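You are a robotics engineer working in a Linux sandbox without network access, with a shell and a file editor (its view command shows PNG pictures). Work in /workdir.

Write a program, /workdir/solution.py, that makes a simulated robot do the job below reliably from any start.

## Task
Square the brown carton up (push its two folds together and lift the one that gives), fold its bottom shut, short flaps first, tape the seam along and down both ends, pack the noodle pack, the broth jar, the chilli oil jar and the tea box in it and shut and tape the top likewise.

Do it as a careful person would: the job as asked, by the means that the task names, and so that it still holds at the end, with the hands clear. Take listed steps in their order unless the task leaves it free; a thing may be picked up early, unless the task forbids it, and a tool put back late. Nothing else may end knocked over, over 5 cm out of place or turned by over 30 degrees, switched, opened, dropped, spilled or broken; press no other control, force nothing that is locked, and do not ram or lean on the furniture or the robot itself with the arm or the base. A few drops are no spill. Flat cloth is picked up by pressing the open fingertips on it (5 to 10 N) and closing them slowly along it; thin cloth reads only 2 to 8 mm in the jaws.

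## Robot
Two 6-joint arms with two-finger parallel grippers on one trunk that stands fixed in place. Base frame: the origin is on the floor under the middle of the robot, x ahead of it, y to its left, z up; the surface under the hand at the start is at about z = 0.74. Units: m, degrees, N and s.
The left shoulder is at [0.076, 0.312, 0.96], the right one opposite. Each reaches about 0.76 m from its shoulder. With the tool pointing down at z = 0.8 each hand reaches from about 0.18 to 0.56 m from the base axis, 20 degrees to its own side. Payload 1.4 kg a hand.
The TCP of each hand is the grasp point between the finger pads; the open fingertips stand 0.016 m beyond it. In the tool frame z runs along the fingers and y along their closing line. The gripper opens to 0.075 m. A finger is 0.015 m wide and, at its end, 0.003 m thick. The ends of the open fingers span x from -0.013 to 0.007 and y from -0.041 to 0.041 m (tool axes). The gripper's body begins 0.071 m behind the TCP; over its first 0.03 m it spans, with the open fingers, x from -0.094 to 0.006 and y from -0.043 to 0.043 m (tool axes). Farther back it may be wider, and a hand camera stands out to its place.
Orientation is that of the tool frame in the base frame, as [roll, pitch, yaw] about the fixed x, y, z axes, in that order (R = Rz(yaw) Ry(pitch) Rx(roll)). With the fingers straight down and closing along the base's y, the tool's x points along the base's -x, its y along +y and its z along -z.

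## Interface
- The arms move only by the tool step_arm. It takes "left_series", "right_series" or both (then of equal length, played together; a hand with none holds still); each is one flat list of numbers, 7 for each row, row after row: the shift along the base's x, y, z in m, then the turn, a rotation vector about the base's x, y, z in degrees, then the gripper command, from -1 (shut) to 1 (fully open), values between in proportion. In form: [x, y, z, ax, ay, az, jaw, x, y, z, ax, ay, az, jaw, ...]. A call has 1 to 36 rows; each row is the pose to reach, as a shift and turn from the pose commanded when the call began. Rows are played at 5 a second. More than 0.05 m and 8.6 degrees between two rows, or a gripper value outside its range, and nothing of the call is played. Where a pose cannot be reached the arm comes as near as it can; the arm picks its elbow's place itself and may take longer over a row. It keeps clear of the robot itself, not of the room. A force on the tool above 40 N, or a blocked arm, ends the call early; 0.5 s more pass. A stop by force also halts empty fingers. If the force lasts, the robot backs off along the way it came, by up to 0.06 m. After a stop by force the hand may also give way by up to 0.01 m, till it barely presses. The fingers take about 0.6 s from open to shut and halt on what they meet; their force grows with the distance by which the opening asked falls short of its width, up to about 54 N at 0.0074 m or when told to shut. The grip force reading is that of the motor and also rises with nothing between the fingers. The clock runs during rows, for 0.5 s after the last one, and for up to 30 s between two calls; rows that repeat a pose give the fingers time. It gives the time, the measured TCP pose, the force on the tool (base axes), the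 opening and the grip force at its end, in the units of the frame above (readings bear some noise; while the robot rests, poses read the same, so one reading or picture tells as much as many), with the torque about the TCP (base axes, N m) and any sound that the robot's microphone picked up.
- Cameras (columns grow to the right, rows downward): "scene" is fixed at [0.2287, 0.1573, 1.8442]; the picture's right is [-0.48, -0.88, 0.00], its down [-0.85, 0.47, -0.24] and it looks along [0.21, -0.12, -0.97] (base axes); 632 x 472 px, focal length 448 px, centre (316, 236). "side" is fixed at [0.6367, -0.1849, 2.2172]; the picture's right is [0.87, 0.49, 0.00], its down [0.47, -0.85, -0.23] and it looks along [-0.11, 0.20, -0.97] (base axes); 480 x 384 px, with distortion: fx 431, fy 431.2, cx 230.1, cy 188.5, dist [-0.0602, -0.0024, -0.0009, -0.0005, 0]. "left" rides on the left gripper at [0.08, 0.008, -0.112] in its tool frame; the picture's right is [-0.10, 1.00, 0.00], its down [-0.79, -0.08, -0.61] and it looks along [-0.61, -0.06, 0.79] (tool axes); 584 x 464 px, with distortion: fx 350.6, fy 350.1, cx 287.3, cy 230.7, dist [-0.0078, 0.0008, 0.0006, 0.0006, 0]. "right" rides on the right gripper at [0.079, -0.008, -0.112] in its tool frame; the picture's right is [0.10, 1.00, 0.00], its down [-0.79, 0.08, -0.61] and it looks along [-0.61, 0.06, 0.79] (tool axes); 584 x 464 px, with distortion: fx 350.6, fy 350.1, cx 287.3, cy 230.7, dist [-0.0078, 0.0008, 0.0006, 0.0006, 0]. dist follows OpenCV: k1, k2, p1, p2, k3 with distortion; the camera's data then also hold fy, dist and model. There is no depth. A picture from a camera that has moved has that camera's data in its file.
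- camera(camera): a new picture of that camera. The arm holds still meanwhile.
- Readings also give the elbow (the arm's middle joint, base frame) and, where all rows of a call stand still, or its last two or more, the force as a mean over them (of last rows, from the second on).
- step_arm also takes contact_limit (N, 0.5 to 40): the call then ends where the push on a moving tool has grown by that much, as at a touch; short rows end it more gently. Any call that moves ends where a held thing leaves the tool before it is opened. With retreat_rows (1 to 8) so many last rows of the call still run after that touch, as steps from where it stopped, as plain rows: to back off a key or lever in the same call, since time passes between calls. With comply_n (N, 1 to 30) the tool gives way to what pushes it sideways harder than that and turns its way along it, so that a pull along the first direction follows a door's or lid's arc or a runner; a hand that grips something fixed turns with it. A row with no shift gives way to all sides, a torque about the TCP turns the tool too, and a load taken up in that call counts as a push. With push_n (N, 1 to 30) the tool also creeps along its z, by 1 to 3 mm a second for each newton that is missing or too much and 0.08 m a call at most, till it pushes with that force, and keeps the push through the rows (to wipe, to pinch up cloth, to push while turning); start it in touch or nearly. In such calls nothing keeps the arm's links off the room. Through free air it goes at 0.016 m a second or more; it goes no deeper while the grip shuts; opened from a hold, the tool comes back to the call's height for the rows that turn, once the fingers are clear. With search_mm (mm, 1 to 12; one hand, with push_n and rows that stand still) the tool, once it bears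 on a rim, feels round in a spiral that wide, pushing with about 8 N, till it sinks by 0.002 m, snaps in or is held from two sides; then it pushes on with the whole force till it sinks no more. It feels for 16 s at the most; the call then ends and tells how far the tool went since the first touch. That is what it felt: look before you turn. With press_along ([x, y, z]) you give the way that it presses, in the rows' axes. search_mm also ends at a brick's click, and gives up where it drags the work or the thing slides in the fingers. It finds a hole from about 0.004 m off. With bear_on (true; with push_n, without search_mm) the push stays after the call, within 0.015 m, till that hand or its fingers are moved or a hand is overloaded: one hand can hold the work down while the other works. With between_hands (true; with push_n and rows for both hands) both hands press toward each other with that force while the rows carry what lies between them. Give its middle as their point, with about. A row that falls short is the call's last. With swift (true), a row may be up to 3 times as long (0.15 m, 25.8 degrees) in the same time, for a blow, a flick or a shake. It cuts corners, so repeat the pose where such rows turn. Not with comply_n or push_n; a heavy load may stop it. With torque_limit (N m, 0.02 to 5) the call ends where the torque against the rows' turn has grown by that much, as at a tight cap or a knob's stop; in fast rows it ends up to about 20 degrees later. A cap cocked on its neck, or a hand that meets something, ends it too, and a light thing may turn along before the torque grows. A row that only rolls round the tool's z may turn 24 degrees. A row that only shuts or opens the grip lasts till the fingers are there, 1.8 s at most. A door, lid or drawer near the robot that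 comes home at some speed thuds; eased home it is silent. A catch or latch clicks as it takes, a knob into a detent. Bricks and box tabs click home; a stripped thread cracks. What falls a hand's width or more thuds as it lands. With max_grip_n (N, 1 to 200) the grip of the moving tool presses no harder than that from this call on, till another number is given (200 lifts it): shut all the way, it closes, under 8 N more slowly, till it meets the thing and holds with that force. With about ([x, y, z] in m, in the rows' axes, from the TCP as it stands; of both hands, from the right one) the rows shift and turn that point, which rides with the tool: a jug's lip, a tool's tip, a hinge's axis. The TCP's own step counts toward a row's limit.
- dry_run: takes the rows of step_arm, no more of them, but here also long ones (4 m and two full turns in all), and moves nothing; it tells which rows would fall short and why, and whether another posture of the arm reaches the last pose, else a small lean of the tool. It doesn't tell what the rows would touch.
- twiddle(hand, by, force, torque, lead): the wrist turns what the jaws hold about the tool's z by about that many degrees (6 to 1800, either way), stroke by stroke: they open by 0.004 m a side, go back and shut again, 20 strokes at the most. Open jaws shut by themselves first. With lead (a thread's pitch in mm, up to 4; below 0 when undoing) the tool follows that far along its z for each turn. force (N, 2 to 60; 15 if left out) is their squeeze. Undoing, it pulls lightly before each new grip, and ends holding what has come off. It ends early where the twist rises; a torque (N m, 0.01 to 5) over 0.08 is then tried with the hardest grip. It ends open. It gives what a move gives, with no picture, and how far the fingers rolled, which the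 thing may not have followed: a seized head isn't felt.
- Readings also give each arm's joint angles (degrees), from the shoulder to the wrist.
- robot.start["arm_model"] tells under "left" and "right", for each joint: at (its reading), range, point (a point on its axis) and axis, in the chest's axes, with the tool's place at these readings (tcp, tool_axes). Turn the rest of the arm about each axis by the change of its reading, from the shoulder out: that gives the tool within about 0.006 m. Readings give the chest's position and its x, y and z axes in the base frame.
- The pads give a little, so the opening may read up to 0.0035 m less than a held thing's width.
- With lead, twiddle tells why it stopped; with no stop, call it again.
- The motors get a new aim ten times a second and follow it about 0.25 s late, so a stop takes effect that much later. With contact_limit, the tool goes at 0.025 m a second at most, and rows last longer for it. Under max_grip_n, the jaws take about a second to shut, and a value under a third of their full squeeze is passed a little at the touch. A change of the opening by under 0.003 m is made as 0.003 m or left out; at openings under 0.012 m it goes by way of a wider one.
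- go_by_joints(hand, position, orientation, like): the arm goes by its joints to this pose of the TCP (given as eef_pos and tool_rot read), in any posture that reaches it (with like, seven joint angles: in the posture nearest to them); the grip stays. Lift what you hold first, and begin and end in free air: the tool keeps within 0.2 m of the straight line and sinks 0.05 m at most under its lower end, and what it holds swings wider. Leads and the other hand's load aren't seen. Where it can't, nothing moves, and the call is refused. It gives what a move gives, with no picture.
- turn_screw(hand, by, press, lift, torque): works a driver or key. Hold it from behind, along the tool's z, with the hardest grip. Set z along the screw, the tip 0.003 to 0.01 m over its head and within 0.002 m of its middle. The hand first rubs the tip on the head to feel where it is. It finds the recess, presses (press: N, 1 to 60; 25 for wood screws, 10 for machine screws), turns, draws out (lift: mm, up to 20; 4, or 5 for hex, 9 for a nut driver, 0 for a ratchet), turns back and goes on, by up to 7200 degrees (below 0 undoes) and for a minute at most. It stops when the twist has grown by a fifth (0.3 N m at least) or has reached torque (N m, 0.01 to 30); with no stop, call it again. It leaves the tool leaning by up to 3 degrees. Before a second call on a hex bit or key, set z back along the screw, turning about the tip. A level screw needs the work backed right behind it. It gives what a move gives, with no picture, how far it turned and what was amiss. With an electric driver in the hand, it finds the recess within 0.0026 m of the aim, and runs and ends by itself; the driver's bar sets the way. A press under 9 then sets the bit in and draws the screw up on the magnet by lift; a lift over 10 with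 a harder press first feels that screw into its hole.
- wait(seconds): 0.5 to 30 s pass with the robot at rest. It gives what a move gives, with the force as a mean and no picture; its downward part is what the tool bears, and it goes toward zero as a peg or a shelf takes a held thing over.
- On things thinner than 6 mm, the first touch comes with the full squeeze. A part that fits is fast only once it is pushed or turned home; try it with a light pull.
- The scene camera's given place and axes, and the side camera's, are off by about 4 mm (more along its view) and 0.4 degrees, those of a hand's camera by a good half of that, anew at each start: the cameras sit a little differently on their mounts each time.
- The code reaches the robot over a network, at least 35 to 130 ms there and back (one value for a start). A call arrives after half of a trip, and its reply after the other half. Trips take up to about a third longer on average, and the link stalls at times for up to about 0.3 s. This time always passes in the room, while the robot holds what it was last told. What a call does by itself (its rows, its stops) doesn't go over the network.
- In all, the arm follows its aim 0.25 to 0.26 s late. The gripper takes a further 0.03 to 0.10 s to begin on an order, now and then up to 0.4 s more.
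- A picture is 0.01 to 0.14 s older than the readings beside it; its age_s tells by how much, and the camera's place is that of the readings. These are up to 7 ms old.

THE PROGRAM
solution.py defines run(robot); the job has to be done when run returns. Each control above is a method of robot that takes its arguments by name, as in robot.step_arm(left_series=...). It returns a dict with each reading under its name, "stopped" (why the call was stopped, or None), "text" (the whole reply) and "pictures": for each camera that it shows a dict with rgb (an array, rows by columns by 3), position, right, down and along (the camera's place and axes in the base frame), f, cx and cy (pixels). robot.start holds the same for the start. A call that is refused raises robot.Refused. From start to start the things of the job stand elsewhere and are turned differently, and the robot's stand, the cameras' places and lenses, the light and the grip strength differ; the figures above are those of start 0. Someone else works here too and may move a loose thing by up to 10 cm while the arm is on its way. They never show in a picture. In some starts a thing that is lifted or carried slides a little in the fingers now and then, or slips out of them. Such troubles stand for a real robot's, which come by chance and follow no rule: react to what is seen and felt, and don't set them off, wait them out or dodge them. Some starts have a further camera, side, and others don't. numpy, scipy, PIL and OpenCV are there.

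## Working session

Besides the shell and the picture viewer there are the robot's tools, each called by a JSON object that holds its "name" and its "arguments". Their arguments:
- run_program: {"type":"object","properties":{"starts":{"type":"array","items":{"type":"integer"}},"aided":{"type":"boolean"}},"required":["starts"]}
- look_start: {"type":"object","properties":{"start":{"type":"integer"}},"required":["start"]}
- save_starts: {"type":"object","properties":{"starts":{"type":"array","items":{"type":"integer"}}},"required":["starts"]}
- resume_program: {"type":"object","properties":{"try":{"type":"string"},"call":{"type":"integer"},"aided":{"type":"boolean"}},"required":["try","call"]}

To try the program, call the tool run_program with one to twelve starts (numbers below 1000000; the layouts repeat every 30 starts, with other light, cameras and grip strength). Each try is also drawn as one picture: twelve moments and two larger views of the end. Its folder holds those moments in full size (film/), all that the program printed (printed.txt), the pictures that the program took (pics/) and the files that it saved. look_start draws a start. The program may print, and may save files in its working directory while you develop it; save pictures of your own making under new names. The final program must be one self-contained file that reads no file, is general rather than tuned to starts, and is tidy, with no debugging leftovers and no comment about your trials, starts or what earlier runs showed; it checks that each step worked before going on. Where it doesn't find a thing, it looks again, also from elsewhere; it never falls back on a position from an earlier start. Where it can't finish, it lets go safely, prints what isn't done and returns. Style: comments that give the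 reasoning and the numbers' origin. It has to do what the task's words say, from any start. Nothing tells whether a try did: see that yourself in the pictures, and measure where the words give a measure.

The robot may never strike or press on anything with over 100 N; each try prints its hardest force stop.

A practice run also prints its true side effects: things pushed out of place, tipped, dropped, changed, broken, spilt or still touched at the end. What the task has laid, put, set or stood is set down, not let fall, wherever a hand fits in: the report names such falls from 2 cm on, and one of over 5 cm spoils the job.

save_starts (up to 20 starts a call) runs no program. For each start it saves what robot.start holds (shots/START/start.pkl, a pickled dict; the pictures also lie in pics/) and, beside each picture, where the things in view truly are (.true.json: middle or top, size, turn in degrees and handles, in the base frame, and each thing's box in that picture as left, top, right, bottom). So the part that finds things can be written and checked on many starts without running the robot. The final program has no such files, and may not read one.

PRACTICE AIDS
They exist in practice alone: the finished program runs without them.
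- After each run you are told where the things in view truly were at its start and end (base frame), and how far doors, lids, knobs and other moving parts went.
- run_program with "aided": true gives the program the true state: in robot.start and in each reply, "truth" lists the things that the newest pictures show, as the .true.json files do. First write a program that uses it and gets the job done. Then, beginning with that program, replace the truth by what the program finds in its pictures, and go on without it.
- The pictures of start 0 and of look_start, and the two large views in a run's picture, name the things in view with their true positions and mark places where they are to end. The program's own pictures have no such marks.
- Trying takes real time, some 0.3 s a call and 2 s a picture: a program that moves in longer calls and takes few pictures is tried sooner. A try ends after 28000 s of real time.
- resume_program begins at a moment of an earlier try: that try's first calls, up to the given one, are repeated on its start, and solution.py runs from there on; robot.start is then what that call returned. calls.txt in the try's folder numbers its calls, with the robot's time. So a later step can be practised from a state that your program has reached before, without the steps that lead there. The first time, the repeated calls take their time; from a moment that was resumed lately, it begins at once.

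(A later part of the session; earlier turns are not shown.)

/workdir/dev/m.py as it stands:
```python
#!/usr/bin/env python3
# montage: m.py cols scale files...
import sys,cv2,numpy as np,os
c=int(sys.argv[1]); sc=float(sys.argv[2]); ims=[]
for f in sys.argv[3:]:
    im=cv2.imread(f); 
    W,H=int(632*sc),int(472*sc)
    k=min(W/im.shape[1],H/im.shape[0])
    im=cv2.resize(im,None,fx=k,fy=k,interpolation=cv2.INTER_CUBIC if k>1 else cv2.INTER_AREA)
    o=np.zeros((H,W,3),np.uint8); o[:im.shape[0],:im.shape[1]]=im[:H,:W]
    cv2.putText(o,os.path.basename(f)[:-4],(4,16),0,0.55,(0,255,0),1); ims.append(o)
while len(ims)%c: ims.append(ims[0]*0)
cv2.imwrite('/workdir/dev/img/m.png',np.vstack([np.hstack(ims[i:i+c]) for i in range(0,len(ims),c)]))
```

{"name": "resume_program", "arguments": {"try": "runs/033_start0", "call": 159, "aided": true}}

```text
start 0: the program ran to its end; ended at 428 s after 57 calls; force stops 0; side effects: kit gun is still touched; picture: runs/036_start0/film.png
truly, at the start (base frame, m): brown carton middle [0.494, 0.032, 0.742], turned -79.0 degrees; noodle pack middle [0.526, 0.315, 0.761], turned 98.0 degrees; brown carton inside top [0.455, 0.024, 0.813], turned -79.0 degrees; broth jar middle [0.611, -0.252, 0.773], turned -84.0 degrees; chilli oil jar middle [0.682, -0.185, 0.769], turned -12.0 degrees; tea box middle [0.739, 0.296, 0.77], turned -172.0 degrees; red tape gun middle [0.588, -0.437, 0.769], turned -8.0 degrees; brown carton right bottom flap middle [0.453, -0.16, 0.744], turned to -0.0 degrees (shut 90.0, open 0.0); brown carton back bottom flap middle [0.441, -0.121, 0.751], turned to 0.0 degrees (shut 90.0, open 0.0)
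truly, at the end (base frame, m): brown carton middle [0.379, -0.022, 0.742], turned -90.0 degrees; noodle pack middle [0.526, 0.315, 0.761], turned 98.0 degrees; broth jar middle [0.611, -0.252, 0.773], turned -84.0 degrees; chilli oil jar middle [0.682, -0.185, 0.769], turned -12.0 degrees; tea box middle [0.739, 0.296, 0.77], turned -172.0 degrees; brown carton left wall middle [0.379, 0.087, 0.814], turned to 87.2 degrees (shut 90.0, open 0.0); brown carton left top flap middle [0.456, 0.086, 0.814], turned to 1.5 degrees (shut 90.0, open 0.0); red tape gun middle [0.385, -0.21, 1.031], turned -101.0 degrees; brown carton left bottom flap middle [0.339, 0.051, 0.812], turned to 93.0 degrees (shut 90.0, open 0.0); brown carton back wall middle [0.379, -0.029, 0.885], turned to 92.8 degrees (shut 90.0, open 0.0); brown carton back top flap middle [0.461, -0.028, 0.886], turned to -0.9 degrees (shut 90.0, open 0.0); brown carton back bottom flap middle [0.312, -0.029, 0.857], turned to 53.1 degrees (shut 90.0, open 0.0); brown carton front bottom flap middle [0.3, -0.022, 0.755], turned to 21.3 degrees (shut 90.0, open 0.0); brown carton right bottom flap middle [0.339, -0.102, 0.815], turned to 91.8 degrees (shut 90.0, open 0.0); brown carton right wall middle [0.38, -0.137, 0.814], turned to 87.2 degrees (shut 90.0, open 0.0); brown carton right top flap middle [0.457, -0.137, 0.813], turned to -0.5 degrees (shut 90.0, open 0.0)
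truly, parts that move: brown carton right bottom flap turns from 90 (shut) to 0 (open) degrees: -0 at the start, -0 to 92.8 on the way, 91.8 at the end; brown carton back bottom flap turns from 90 (shut) to 0 (open) degrees: 0 at the start, 0 to 84.6 on the way, 53.1 at the end; brown carton front bottom flap turns from 90 (shut) to 0 (open) degrees: 53.1 at the start, -1.7 to 53.1 on the way, 21.3 at the end; brown carton back wall turns from 90 (shut) to 0 (open) degrees: 92.8 at the start, 87.4 to 92.8 on the way, 92.8 at the end; brown carton left bottom flap turns from 90 (shut) to 0 (open) degrees: 94.1 at the start, 93 to 94.1 on the way, 93 at the end; brown carton left wall turns from 90 (shut) to 0 (open) degrees: 87.2 at the start, 87.2 to 92.6 on the way, 87.2 at the end; brown carton back top flap turns from 90 (shut) to 0 (open) degrees: -0.6 at the start, -1.3 to 0.9 on the way, -0.9 at the end; brown carton right wall turns from 90 (shut) to 0 (open) degrees: 87.2 at the start, 87.2 to 92.6 on the way, 87.2 at the end
,-15  | top 38,-34,-54 F-3,9,-13  | top 91,-1,-90 F2,1,-4  |   (194) right hand out of reach, : row 6 (row 6: the arm would meet the robot's body; short by 0.006 m and 0.0 degrees)
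top 98,1,-93 F-0,-1,-4  |  98,1,-93 F-0,-1,-4   box [0.278, 0.038, 0.872] -116.0 tilt 28 bbf=53 fbf=21  [-31 -31   5] 
== checkpoint top call 195 t=400
  (196) right hand out of reach, : row 1 (row 1: the arm would meet the robot's body; short by 0.012 m and 2.0 degrees)
edge 98,1,-93 F-0,-1,-4  |   (197) right hand out of reach, : row 1 (row 1: the arm would meet the robot's body; short by 0.012 m and 2.0 degrees)
edge 98,1,-93 F-0,-1,-4  |   (198) right hand out of reach, : row 1 (row 1: the arm would meet the robot's body; short by 0.01 m and 1.0 degrees)
edge 98,1,-94 F-0,-1,-4  |   (199) right hand out of reach, : row 1 (row 1: the arm would meet the robot's body; short by 0.011 m and 1.0 degrees)
edge 98,1,-94 F-0,-1,-4  |   (200) right hand out of reach, : row 1 (row 1: the arm would meet the robot's body; short by 0.009 m and 1.0 degrees)
edge 98,1,-94 F-0,-1,-4  |   (201) right hand out of reach, : row 1 (row 1: the arm would meet the robot's body; short by 0.009 m and 1.0 degrees)
edge 98,1,-93 F-0,-1,-4  |   (202) right hand out of reach, : row 1 (row 1: the arm would meet the robot's body; short by 0.009 m and 1.0 degrees)
edge 98,1,-93 F-0,-1,-4  |   (203) right hand out of reach, : row 1 (row 1: the arm would meet the robot's body; short by 0.009 m and 1.0 degrees)
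edge 98,1,-93 F-0,-1,-4  |  98,1,-93 F-0,-1,-4   box [0.278, 0.038, 0.872] -116.0 tilt 28 bbf=53 fbf=21  [-31 -31   6] 
  (204) right hand out of reach, : row 1 (row 1: the arm would meet the robot's body; short by 0.008 m and 1.0 degrees)
under 97,1,-93 F-0,-1,-4  | down 54,-33,-88 F-7,3,-5  | down 48,-14,-142 F-6,1,0  | down 39,-12,-140 F-6,0,1  |   (208) right hand out of reach, : row 3 (row 3: the arm would meet the robot's body; short by 0.005 m and 0.0 degrees)
down 34,-11,-139 F-0,-1,-4  |   (209) right hand out of reach, : row 1 (row 1: the arm would meet the robot's body; short by 0.011 m and 2.0 degrees)
down 34,-11,-139 F-0,-1,-4  |  34,-11,-139 F-0,-1,-4   box [0.305, -0.015, 0.813] -89.0 tilt 0 bbf=54 fbf=21  [-35 -25   0] 
== checkpoint down call 210 t=415
phi54 -34,-67,-140 F6,-3,5  | phi46 -112,-117,-108 F9,-5,10  | phi38 -206,-131,-29 F12,-7,8  | off -204,-132,-10 F6,-2,2   box [0.34, -0.022, 0.813] -90.0 tilt 0 bbf=53 fbf=21  [-38 -27   2] 
== checkpoint cut call 216 t=427
slack 212r:8
```

```bash
cd /workdir; head -c 1500 runs/036_start0/printed.txt; python3 dev/m.py 3 1.0 $(ls runs/036_start0/*.jpg | tail -6)
```

```text
  (161) left hand out of reach, : row 12 (row 12: the arm would meet the robot's body; short by 0.011 m and 0.0 degrees)
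[0.385 0.01  0.902] 143.7461622625552
(171) hold |l [0.34  0.043 0.894] e[-21  16 -12] F[  6.2  -4.6 -21. ]
box [0.433, -0.031, 0.896] -39.0 tilt 90 bbf=53 fbf=53 gun err [-4 -6 -7] yaw -52.0 vs -37 tilt 88 vs 90
== checkpoint hold call 172 t=355
wall -178,7,-36 F12,-1,1 R  box [0.433, -0.031, 0.896] -39.0 tilt 90 bbf=53 fbf=53  [  1 -11  -6] 
up -181,-3,-36 F7,1,-0  | up -181,-2,-22 F7,1,-0 R | up -181,-2,-14 F7,1,0  | up -182,-1,1 F8,-0,1 R | hop -189,3,29 F3,-3,1  | land -182,-4,14 F1,1,-9   box [0.428, -0.039, 0.896] -37.0 tilt 90 bbf=56 fbf=53  [-4 -5 -6] yaw
top -177,-3,16 F6,2,-7  | top -167,-3,16 F10,1,-6  | top -162,-5,15 F11,1,-6  | top -159,-6,15 F12,0,-5  | == checkpoint half call 184 t=377
L 1,-82,-43 F2,6,-8  SNAP box [0.375, -0.011, 0.896] -113.0 tilt 90 bbf=83 fbf=43  [-17 -24   7] 
top -6,-38,-80 F-0,3,-7  | top -33,-22,-83 F-0,9,-17  | top -48,-21,-71 F-0,11,-19  | top -30,-29,-70 F2,5,-12  | top -6,-29,-62 F2,5,-15  | top 19,-32,-57 F-1,9,-15  | top 38,-34,-54 F-3,9,-13  | top 91,-1,-90 F2,1,-4  |   (194) right hand out of reach, : row 6 (row 6: the arm would meet the robot's body; short by 0.006 m and 0.0 degrees)
top 98,1,-93 F-0,-1,-4  |  98,1,-93 F-0,-1,-4   box [0.278, 0.038, 0.872] -116.0 tilt 28 bbf=53 fbf=21  [-31 -31   5] 
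== checkpoint top call 195 t=400
  (196) right hand out of reach, : row 1 (row 1: the arm would meet the rob
```

View /workdir/dev/img/m.png

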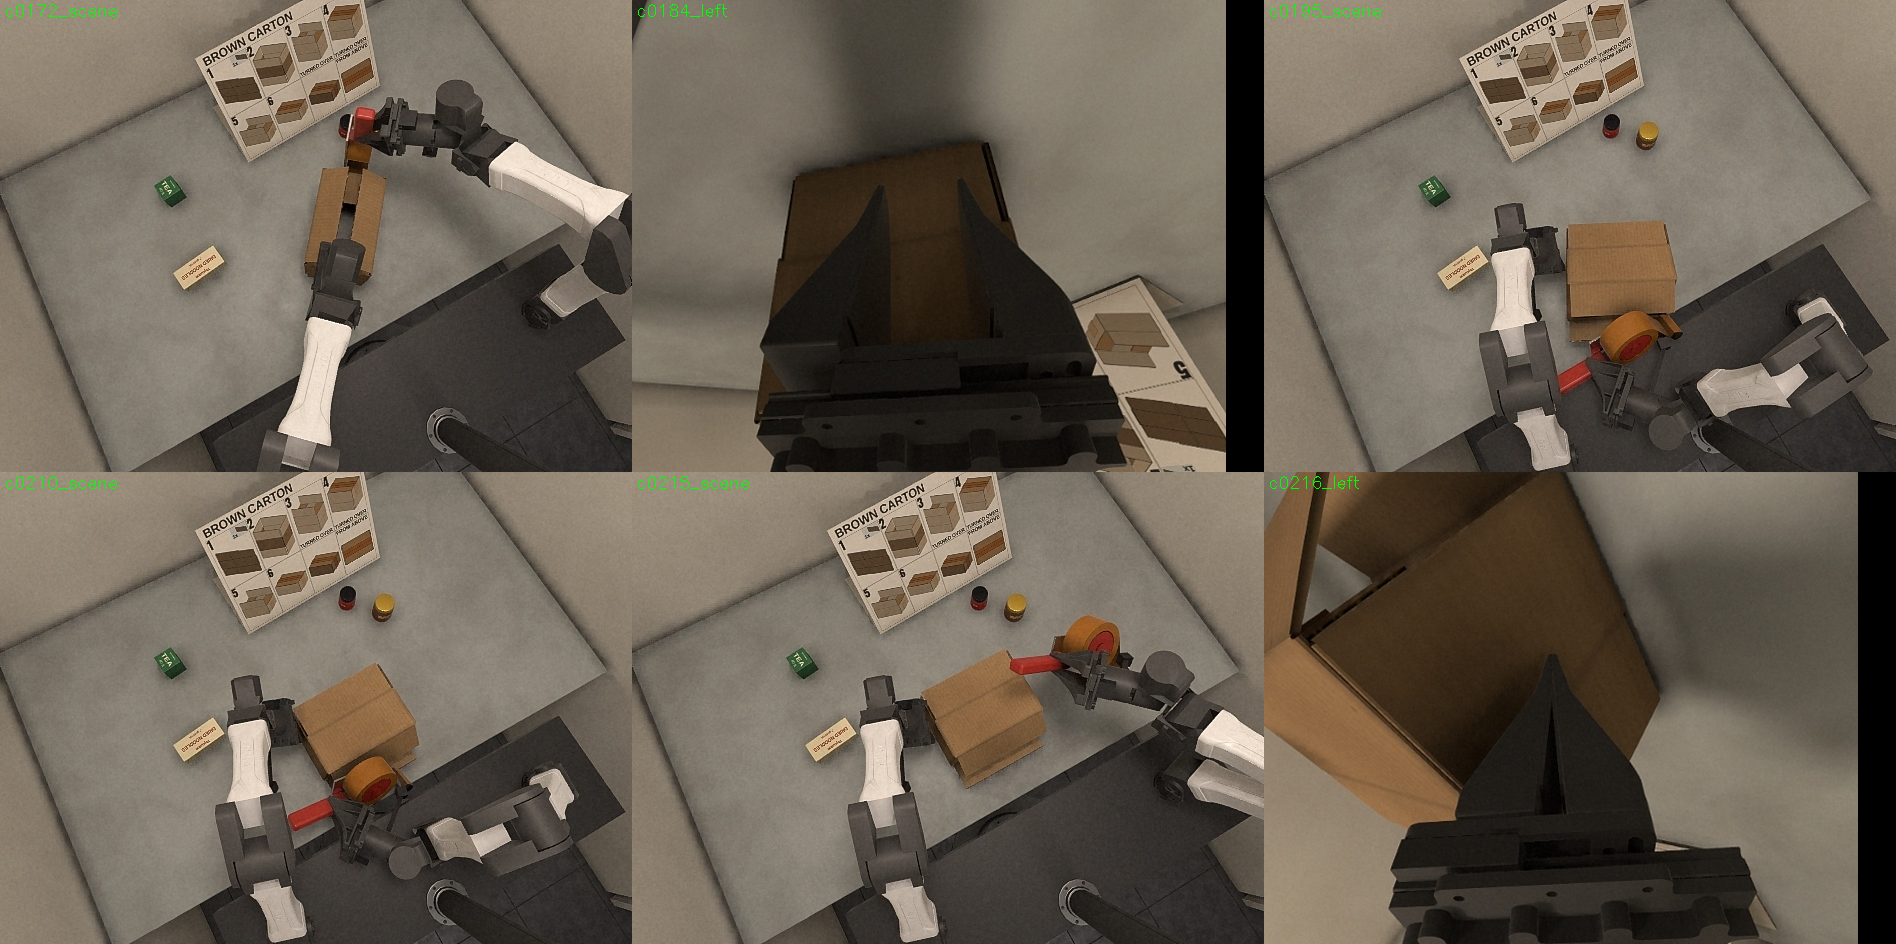

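```bash
cd /workdir && ls && ls src dev
```

```text
__pycache__
build.sh
dev
mk
pics
runs
shots
solution.py
src
start0
dev:
fitload.py
g.py
gunview.py
idf.py
idk.py
img
kin.py
lay.py
m.py
mont.py
reach_roll.py
reach_tape.py
reach_tape2.py
reach_tape3.py
reach_tape4.py
stub.py
sum.py
sum.txt
ws.py
z.py

src:
a_geom.py
b_motion.py
dev.py
e1.py
e2.py
e3.py
e4.py
e5.py
kin.py
lib0.py
r1.py
r10.py
r2.py
r3.py
r4.py
r5.py
r6.py
r7.py
r8.py
r9.py
t1.py
t2.py
t3.py
t4.py
t5.py
t6.py
t7.py
tl.py
x1.py
x2.py
x3.py
x4.py
```

```bash
cd /workdir && cat src/a_geom.py src/b_motion.py
```

```text
import numpy as np
import cv2
from scipy.spatial.transform import Rotation
from scipy.optimize import least_squares

# ---------------------------------------------------------------- geometry

X, Y, Z = np.eye(3)
SIDE = {'left': 1.0, 'right': -1.0}


def vec(*a):
    return np.array(a, float)


def norm(v):
    return float(np.linalg.norm(v))


def unit(v):
    return np.asarray(v, float) / norm(v)


def turn(v):
    """Rotation matrix of a rotation vector in degrees."""
    return cv2.Rodrigues(np.radians(np.asarray(v, float)))[0]


def turn_of(R):
    """Rotation vector, in degrees, of a rotation matrix."""
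    return Rotation.from_matrix(R).as_rotvec(degrees=True)


def Rx(a):
    c, s = np.cos(np.radians(a)), np.sin(np.radians(a))
    return np.array([[1, 0, 0], [0, c, -s], [0, s, c]])


def Ry(a):
    c, s = np.cos(np.radians(a)), np.sin(np.radians(a))
    return np.array([[c, 0, s], [0, 1, 0], [-s, 0, c]])


def Rz(a):
    c, s = np.cos(np.radians(a)), np.sin(np.radians(a))
    return np.array([[c, -s, 0], [s, c, 0], [0, 0, 1]])


def sind(a):
    return np.sin(np.radians(a))


def cosd(a):
    return np.cos(np.radians(a))


def heading(v):
    return float(np.degrees(np.arctan2(v[1], v[0])))


def wrap(a, period=360):
    return (a + period / 2) % period - period / 2


def tool(fingers, camera):
    """Tool axes with the fingers along one vector and the camera's side toward another."""
    z = unit(fingers)
    x = unit(np.asarray(camera, float) - np.dot(camera, z) * z)
    return np.column_stack([x, np.cross(z, x), z])


DOWN = tool(-Z, -X)

# ---------------------------------------------------------------- the arm

# Link lengths and ranges as robot.start['arm_model'] gives them, without its fixed third joint.
RANGE = vec([-148, 173], [-88, 118], [2, 175], [-88, 88], [2, 178], [-118, 118])
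# Paths keep 2 degrees from the joints' ends, and the elbow from stretching out (13.8 degrees).
LIMITS = (np.maximum(RANGE[:, 0] + 2, vec(-180, -180, 24, -180, -180, -180)), RANGE[:, 1] - 2)
UPPER, FORE, FORE_RISE, WRIST = 0.264, 0.245, 0.06, 0.074
HAND = vec(0.044, 0, 0.1663)        # the TCP from the wrist's centre, tool axes
TIP = vec(0, 0, 0.016)              # the fingertips from the TCP
TCP = vec(0, 0, 0)
# The joints act as springs (N m/rad: reported force over the lag behind the command) and
# stick by dry friction (degrees of lag with which a joint comes to rest in free air).
SPRING = vec(80, 80, 80, 10, 10, 10)
STICK = vec(0.3, 1.0, 0.75, 0.65, 0.7, 0.55)


def mount(side):
    return vec(0.06, 0.3 * SIDE[side], 0.96)


def links(side, q):
    """A point on each joint's axis, the axes, and the TCP's place and axes."""
    s = SIDE[side]
    R = Rz(-s * q[0])
    across = R[:, 1]
    shoulder = mount(side) + 0.02 * R[:, 0]
    R = R @ Ry(q[1])
    elbow = shoulder + UPPER * R[:, 2]
    R = R @ Ry(q[2] - 90)
    wrist = elbow + R @ (FORE, 0, FORE_RISE)
    R = R @ Ry(q[3])
    centre, yaw_axis = wrist + WRIST * R[:, 0], s * R[:, 2]
    R = R @ Rz(s * (q[4] - 90)) @ Rx(-s * q[5]) @ Ry(90)
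    points = np.array([mount(side), shoulder, elbow, wrist, centre, centre])
    axes = np.array([-s * Z, across, across, across, yaw_axis, -s * R[:, 2]])
    return points, axes, centre + R @ HAND, R


def fk(side, q):
    return links(side, q)[2:]


def ik(side, p, R):
    """Joint angles for a TCP pose (elbow up), or None beyond the arm's length."""
    s = SIDE[side]
    centre = p - R @ HAND - mount(side)
    swing = heading(centre)
    M = Rz(-swing) @ R @ Ry(-90)
    pitch = np.degrees(np.arctan2(-M[2, 0], M[0, 0]))
    yaw = np.degrees(np.arcsin(np.clip(M[1, 0], -1, 1)))
    roll = np.degrees(np.arctan2(-M[1, 2], M[1, 1]))
    r = np.hypot(centre[0], centre[1]) - 0.02 - WRIST * cosd(pitch)
    z = centre[2] + WRIST * sind(pitch)
    fore = np.hypot(FORE, FORE_RISE)
    c = (r * r + z * z - UPPER ** 2 - fore ** 2) / (2 * UPPER * fore)
    if abs(c) > 1:
        return None
    bend = np.arccos(c)
    q2 = np.degrees(np.arctan2(r, z) - np.arctan2(fore * np.sin(bend), UPPER + fore * c))
    q3 = np.degrees(bend + np.arctan2(FORE_RISE, FORE))
    return vec(-s * swing, q2, q3, wrap(pitch - q2 - q3 + 90), 90 + s * yaw, -s * roll)


def slack(side, p, R):
    """Degrees that a TCP pose keeps from the joints' ends and from the stretched elbow."""
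    q = ik(side, p, R)
    if q is None:
        return -90.0
    return float(min((q - RANGE[:, 0]).min(), (RANGE[:, 1] - q).min(), q[2] - 22))


def jacobian(side, q, point):
    """How a point of the tool moves with each joint (m/rad)."""
    points, axes, p, R = links(side, q)
    return np.cross(axes, p + R @ point - points).T


# ---------------------------------------------------------------- moving


class Stuck(Exception):
    """A step cannot be done."""


class Hand:
    """One arm: where it is meant to be, and what is commanded to get it there.

    The command leads the wanted joint angles by the friction's lag and by the bend that the
    wanted push needs, so a path is given as places and forces of a point of the tool.
    """

    def __init__(self, rig, side):
        self.rig, self.side = rig, side
        self.jaw = min(1.0, self.width / 0.0375 - 1)
        self.point = TIP
        self.load = (0.0, TCP)      # the weight held, and where in the tool's axes it hangs
        self.adopt()

    def adopt(self):
        """Take the measured pose as the commanded one, as the robot does after a stop."""
        self.cmd = self.tcp
        self.q = ik(self.side, *self.cmd)
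        self.lead, self.sag, self.push = np.zeros(6), np.zeros(6), np.zeros(3)

    def droop(self, q):
        """Degrees by which the load bends the joints."""
        return np.degrees(self.load[0] * jacobian(self.side, q, self.load[1])[2] / SPRING)

    @property
    def tcp(self):
        r = self.rig.reading
        R = Rotation.from_euler('xyz', r[self.side + '_tool_rot'], degrees=True).as_matrix()
        return np.array(r[self.side + '_eef_pos'], float), R

    @property
    def at(self):
        """Measured place of the working point."""
        p, R = self.tcp
        return p + R @ self.point

    @property
    def aim(self):
        """Wanted place of the working point."""
        p, R = fk(self.side, self.q)
        return p + R @ self.point

    @property
    def R(self):
        return fk(self.side, self.q)[1]

    @property
    def width(self):
        return self.rig.reading[self.side + '_width']

    @property
    def force(self):
        """What the working point pushes with, from the joints' bend."""
        q = ik(self.side, *self.tcp)
        torque = SPRING * np.radians(ik(self.side, *self.cmd) - q - self.lead - self.droop(q))
        return np.linalg.lstsq(jacobian(self.side, q, self.point).T, torque, rcond=None)[0]

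    def joints(self, p, R):
        """Joint angles that bring the working point to p; at the edge of reach the tool leans."""
        tcp = p - R @ self.point
        q = ik(self.side, tcp, R)
        if q is not None and (LIMITS[0] <= q).all() and (q <= LIMITS[1]).all():
            return q

        def miss(q):
            there, axes = fk(self.side, q)
            return np.r_[5000 * (there + axes @ self.point - p), turn_of(axes @ R.T)]
        first = np.clip(self.q if q is None else q, LIMITS[0] + 0.1, LIMITS[1] - 0.1)
        fit = least_squares(miss, first, bounds=LIMITS, xtol=1e-5)
        if norm(fit.fun) > 40:
            raise Stuck(f'the {self.side} arm does not reach {np.round(p, 3)}')
        return fit.x

    def path(self, *stops):
        """A function of time giving (joints, push, jaw) along the stops, and its duration."""
        legs, p, R, push, jaw = [], self.aim, self.R, self.push, self.jaw
        for s in stops:
            p1 = p if s.p is None else np.asarray(s.p, float)
            R1 = R if s.R is None else s.R
            push1 = push if s.push is None else np.asarray(s.push, float)
            jaw = jaw if s.jaw is None else s.jaw
            rv = turn_of(R1 @ R.T)
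            swing = (self.joints(p, R), self.joints(p1, R1)) if s.by_joints else None
            time = s.time or max(0.2, norm(p1 - p) / s.speed, norm(rv) / s.spin,
                                 norm(push1 - push) / 15)
            legs.append((time, p, p1, R, rv, push, push1, jaw, swing))
            p, R, push = p1, R1, push1

        def sample(t):
            for leg in legs:
                if t <= leg[0] + 1e-6 or leg is legs[-1]:
                    break
                t -= leg[0]
            time, p0, p1, R0, rv, f0, f1, jaw, swing = leg
            k = min(1.0, t / time)
            if swing:
                q = swing[0] + k * (swing[1] - swing[0])
            else:
                q = self.joints(p0 + k * (p1 - p0), turn(k * rv) @ R0)
            return q, f0 + k * (f1 - f0), jaw
        return sample, sum(leg[0] for leg in legs)

    def command(self, q, push, lead, sag):
        bend = np.degrees(jacobian(self.side, q, self.point).T @ push / SPRING)
        q = np.clip(q + bend + lead + sag, RANGE[:, 0] + 0.7, RANGE[:, 1] - 0.7)
        return fk(self.side, q)

    def rows(self, samples):
        """States (joints, push, jaw, lead, sag, commanded pose) for the samples of a path."""
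        out, last, lead = [], self.q, self.lead
        missing = self.sag - self.droop(self.q)         # a new load is taken up over a few rows
        for q, push, jaw in samples:
            lead = np.clip(lead + 4 * (q - last), -np.maximum(STICK, -lead), np.maximum(STICK, lead))
            missing = missing * max(0.0, 1 - 3 / (abs(missing).sum() + 1e-9))
            sag = self.droop(q) + missing
            out.append((q, push, jaw, lead, sag, self.command(q, push, lead, sag)))
            last = q
        return out

    def go(self, *stops, **how):
        return self.rig.go({self: stops}, **how)


class To:
    """A stop on a path; what is left out stays as it was."""

    def __init__(self, p=None, R=None, push=None, jaw=None, speed=0.15, spin=35, time=None,
                 by_joints=False):
        self.p, self.R, self.push, self.jaw = p, R, push, jaw
        self.speed, self.spin, self.time, self.by_joints = speed, spin, time, by_joints


def opening(width):
    """The jaw command for an opening in m."""
    return float(np.clip(width / 0.0375 - 1, -1, 1))


class Rig:
    """The robot with its two hands."""

    def __init__(self, robot):
        self.robot, self.reading = robot, robot.start
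        self.left, self.right = Hand(self, 'left'), Hand(self, 'right')

    def go(self, paths, rest=0.2, **options):
        """Play the hands' paths together; False if the robot stopped them."""
        plans = {h: h.path(*stops) for h, stops in paths.items()}
        duration = max(t for _, t in plans.values())
        count = int(np.ceil(duration * 5 - 1e-6))
        for _ in range(8):
            times = duration * np.arange(1, count + 1) / count
            rows = {h: h.rows([f(t) for t in times]) for h, (f, _) in plans.items()}
            excess = max(self.longest_step(h, r) for h, r in rows.items())
            if excess <= 1:
                break
            count = int(np.ceil(count * min(excess * 1.05, 2)))
        else:
            raise Stuck('a path is too abrupt for the arm')
        still = int(round(rest * 5))
        return self.play({h: r + r[-1:] * still for h, r in rows.items()}, **options)

    @staticmethod
    def longest_step(hand, rows):
        """The longest step between rows, as a share of what the robot takes (0.05 m, 8.6 degrees)."""
        poses = [hand.cmd] + [r[-1] for r in rows]
        return max(max(norm(b[0] - a[0]) / 0.048, norm(turn_of(b[1] @ a[1].T)) / 8.2)
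                   for a, b in zip(poses, poses[1:]))

    def play(self, rows, **options):
        total = len(next(iter(rows.values())))
        first = 0
        while first < total:
            # A call's turns count from its start, so it must not turn by half a circle or more.
            last = min(first + 36, total)
            while any(norm(turn_of(r[i][-1][1] @ h.cmd[1].T)) > 150
                      for h, r in rows.items() for i in range(first, last)):
                last -= 1
            series = {}
            for h, r in rows.items():
                p0, R0 = h.cmd
                series[h.side + '_series'] = [
                    float(x) for _, _, jaw, _, _, (p, R) in r[first:last]
                    for x in (*(p - p0), *turn_of(R @ R0.T), jaw)]
                h.q, h.push, h.jaw, h.lead, h.sag, h.cmd = r[last - 1]
            self.reading = self.robot.step_arm(**series, **options)
            if self.reading['stopped'] or 'out of reach' in self.reading['text']:
                for h in rows:
                    h.adopt()
                return False
            first = last
        return True

    def settle(self, *hands, within=0.002, tries=3):
        """In free air: nudge each joint that friction left short until the point is in place."""
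        for _ in range(tries):
            rows = {}
            for h in hands:
                if norm(h.at - h.aim) > within:
                    miss = h.q - ik(h.side, *h.tcp)
                    same_way = miss * h.lead > 0
                    lead = np.where(same_way, h.lead + miss, np.sign(miss) * STICK * 0.9)
                    lead = np.clip(np.where(abs(miss) > 0.12, lead, h.lead), -3, 3)
                    rows[h] = [(h.q, h.push, h.jaw, lead, h.sag, h.command(h.q, h.push, lead, h.sag))] * 2
            if not rows or not self.play(rows):
                return

    def picture(self, camera):
        return self.robot.camera(camera=camera)['pictures'][camera]
```

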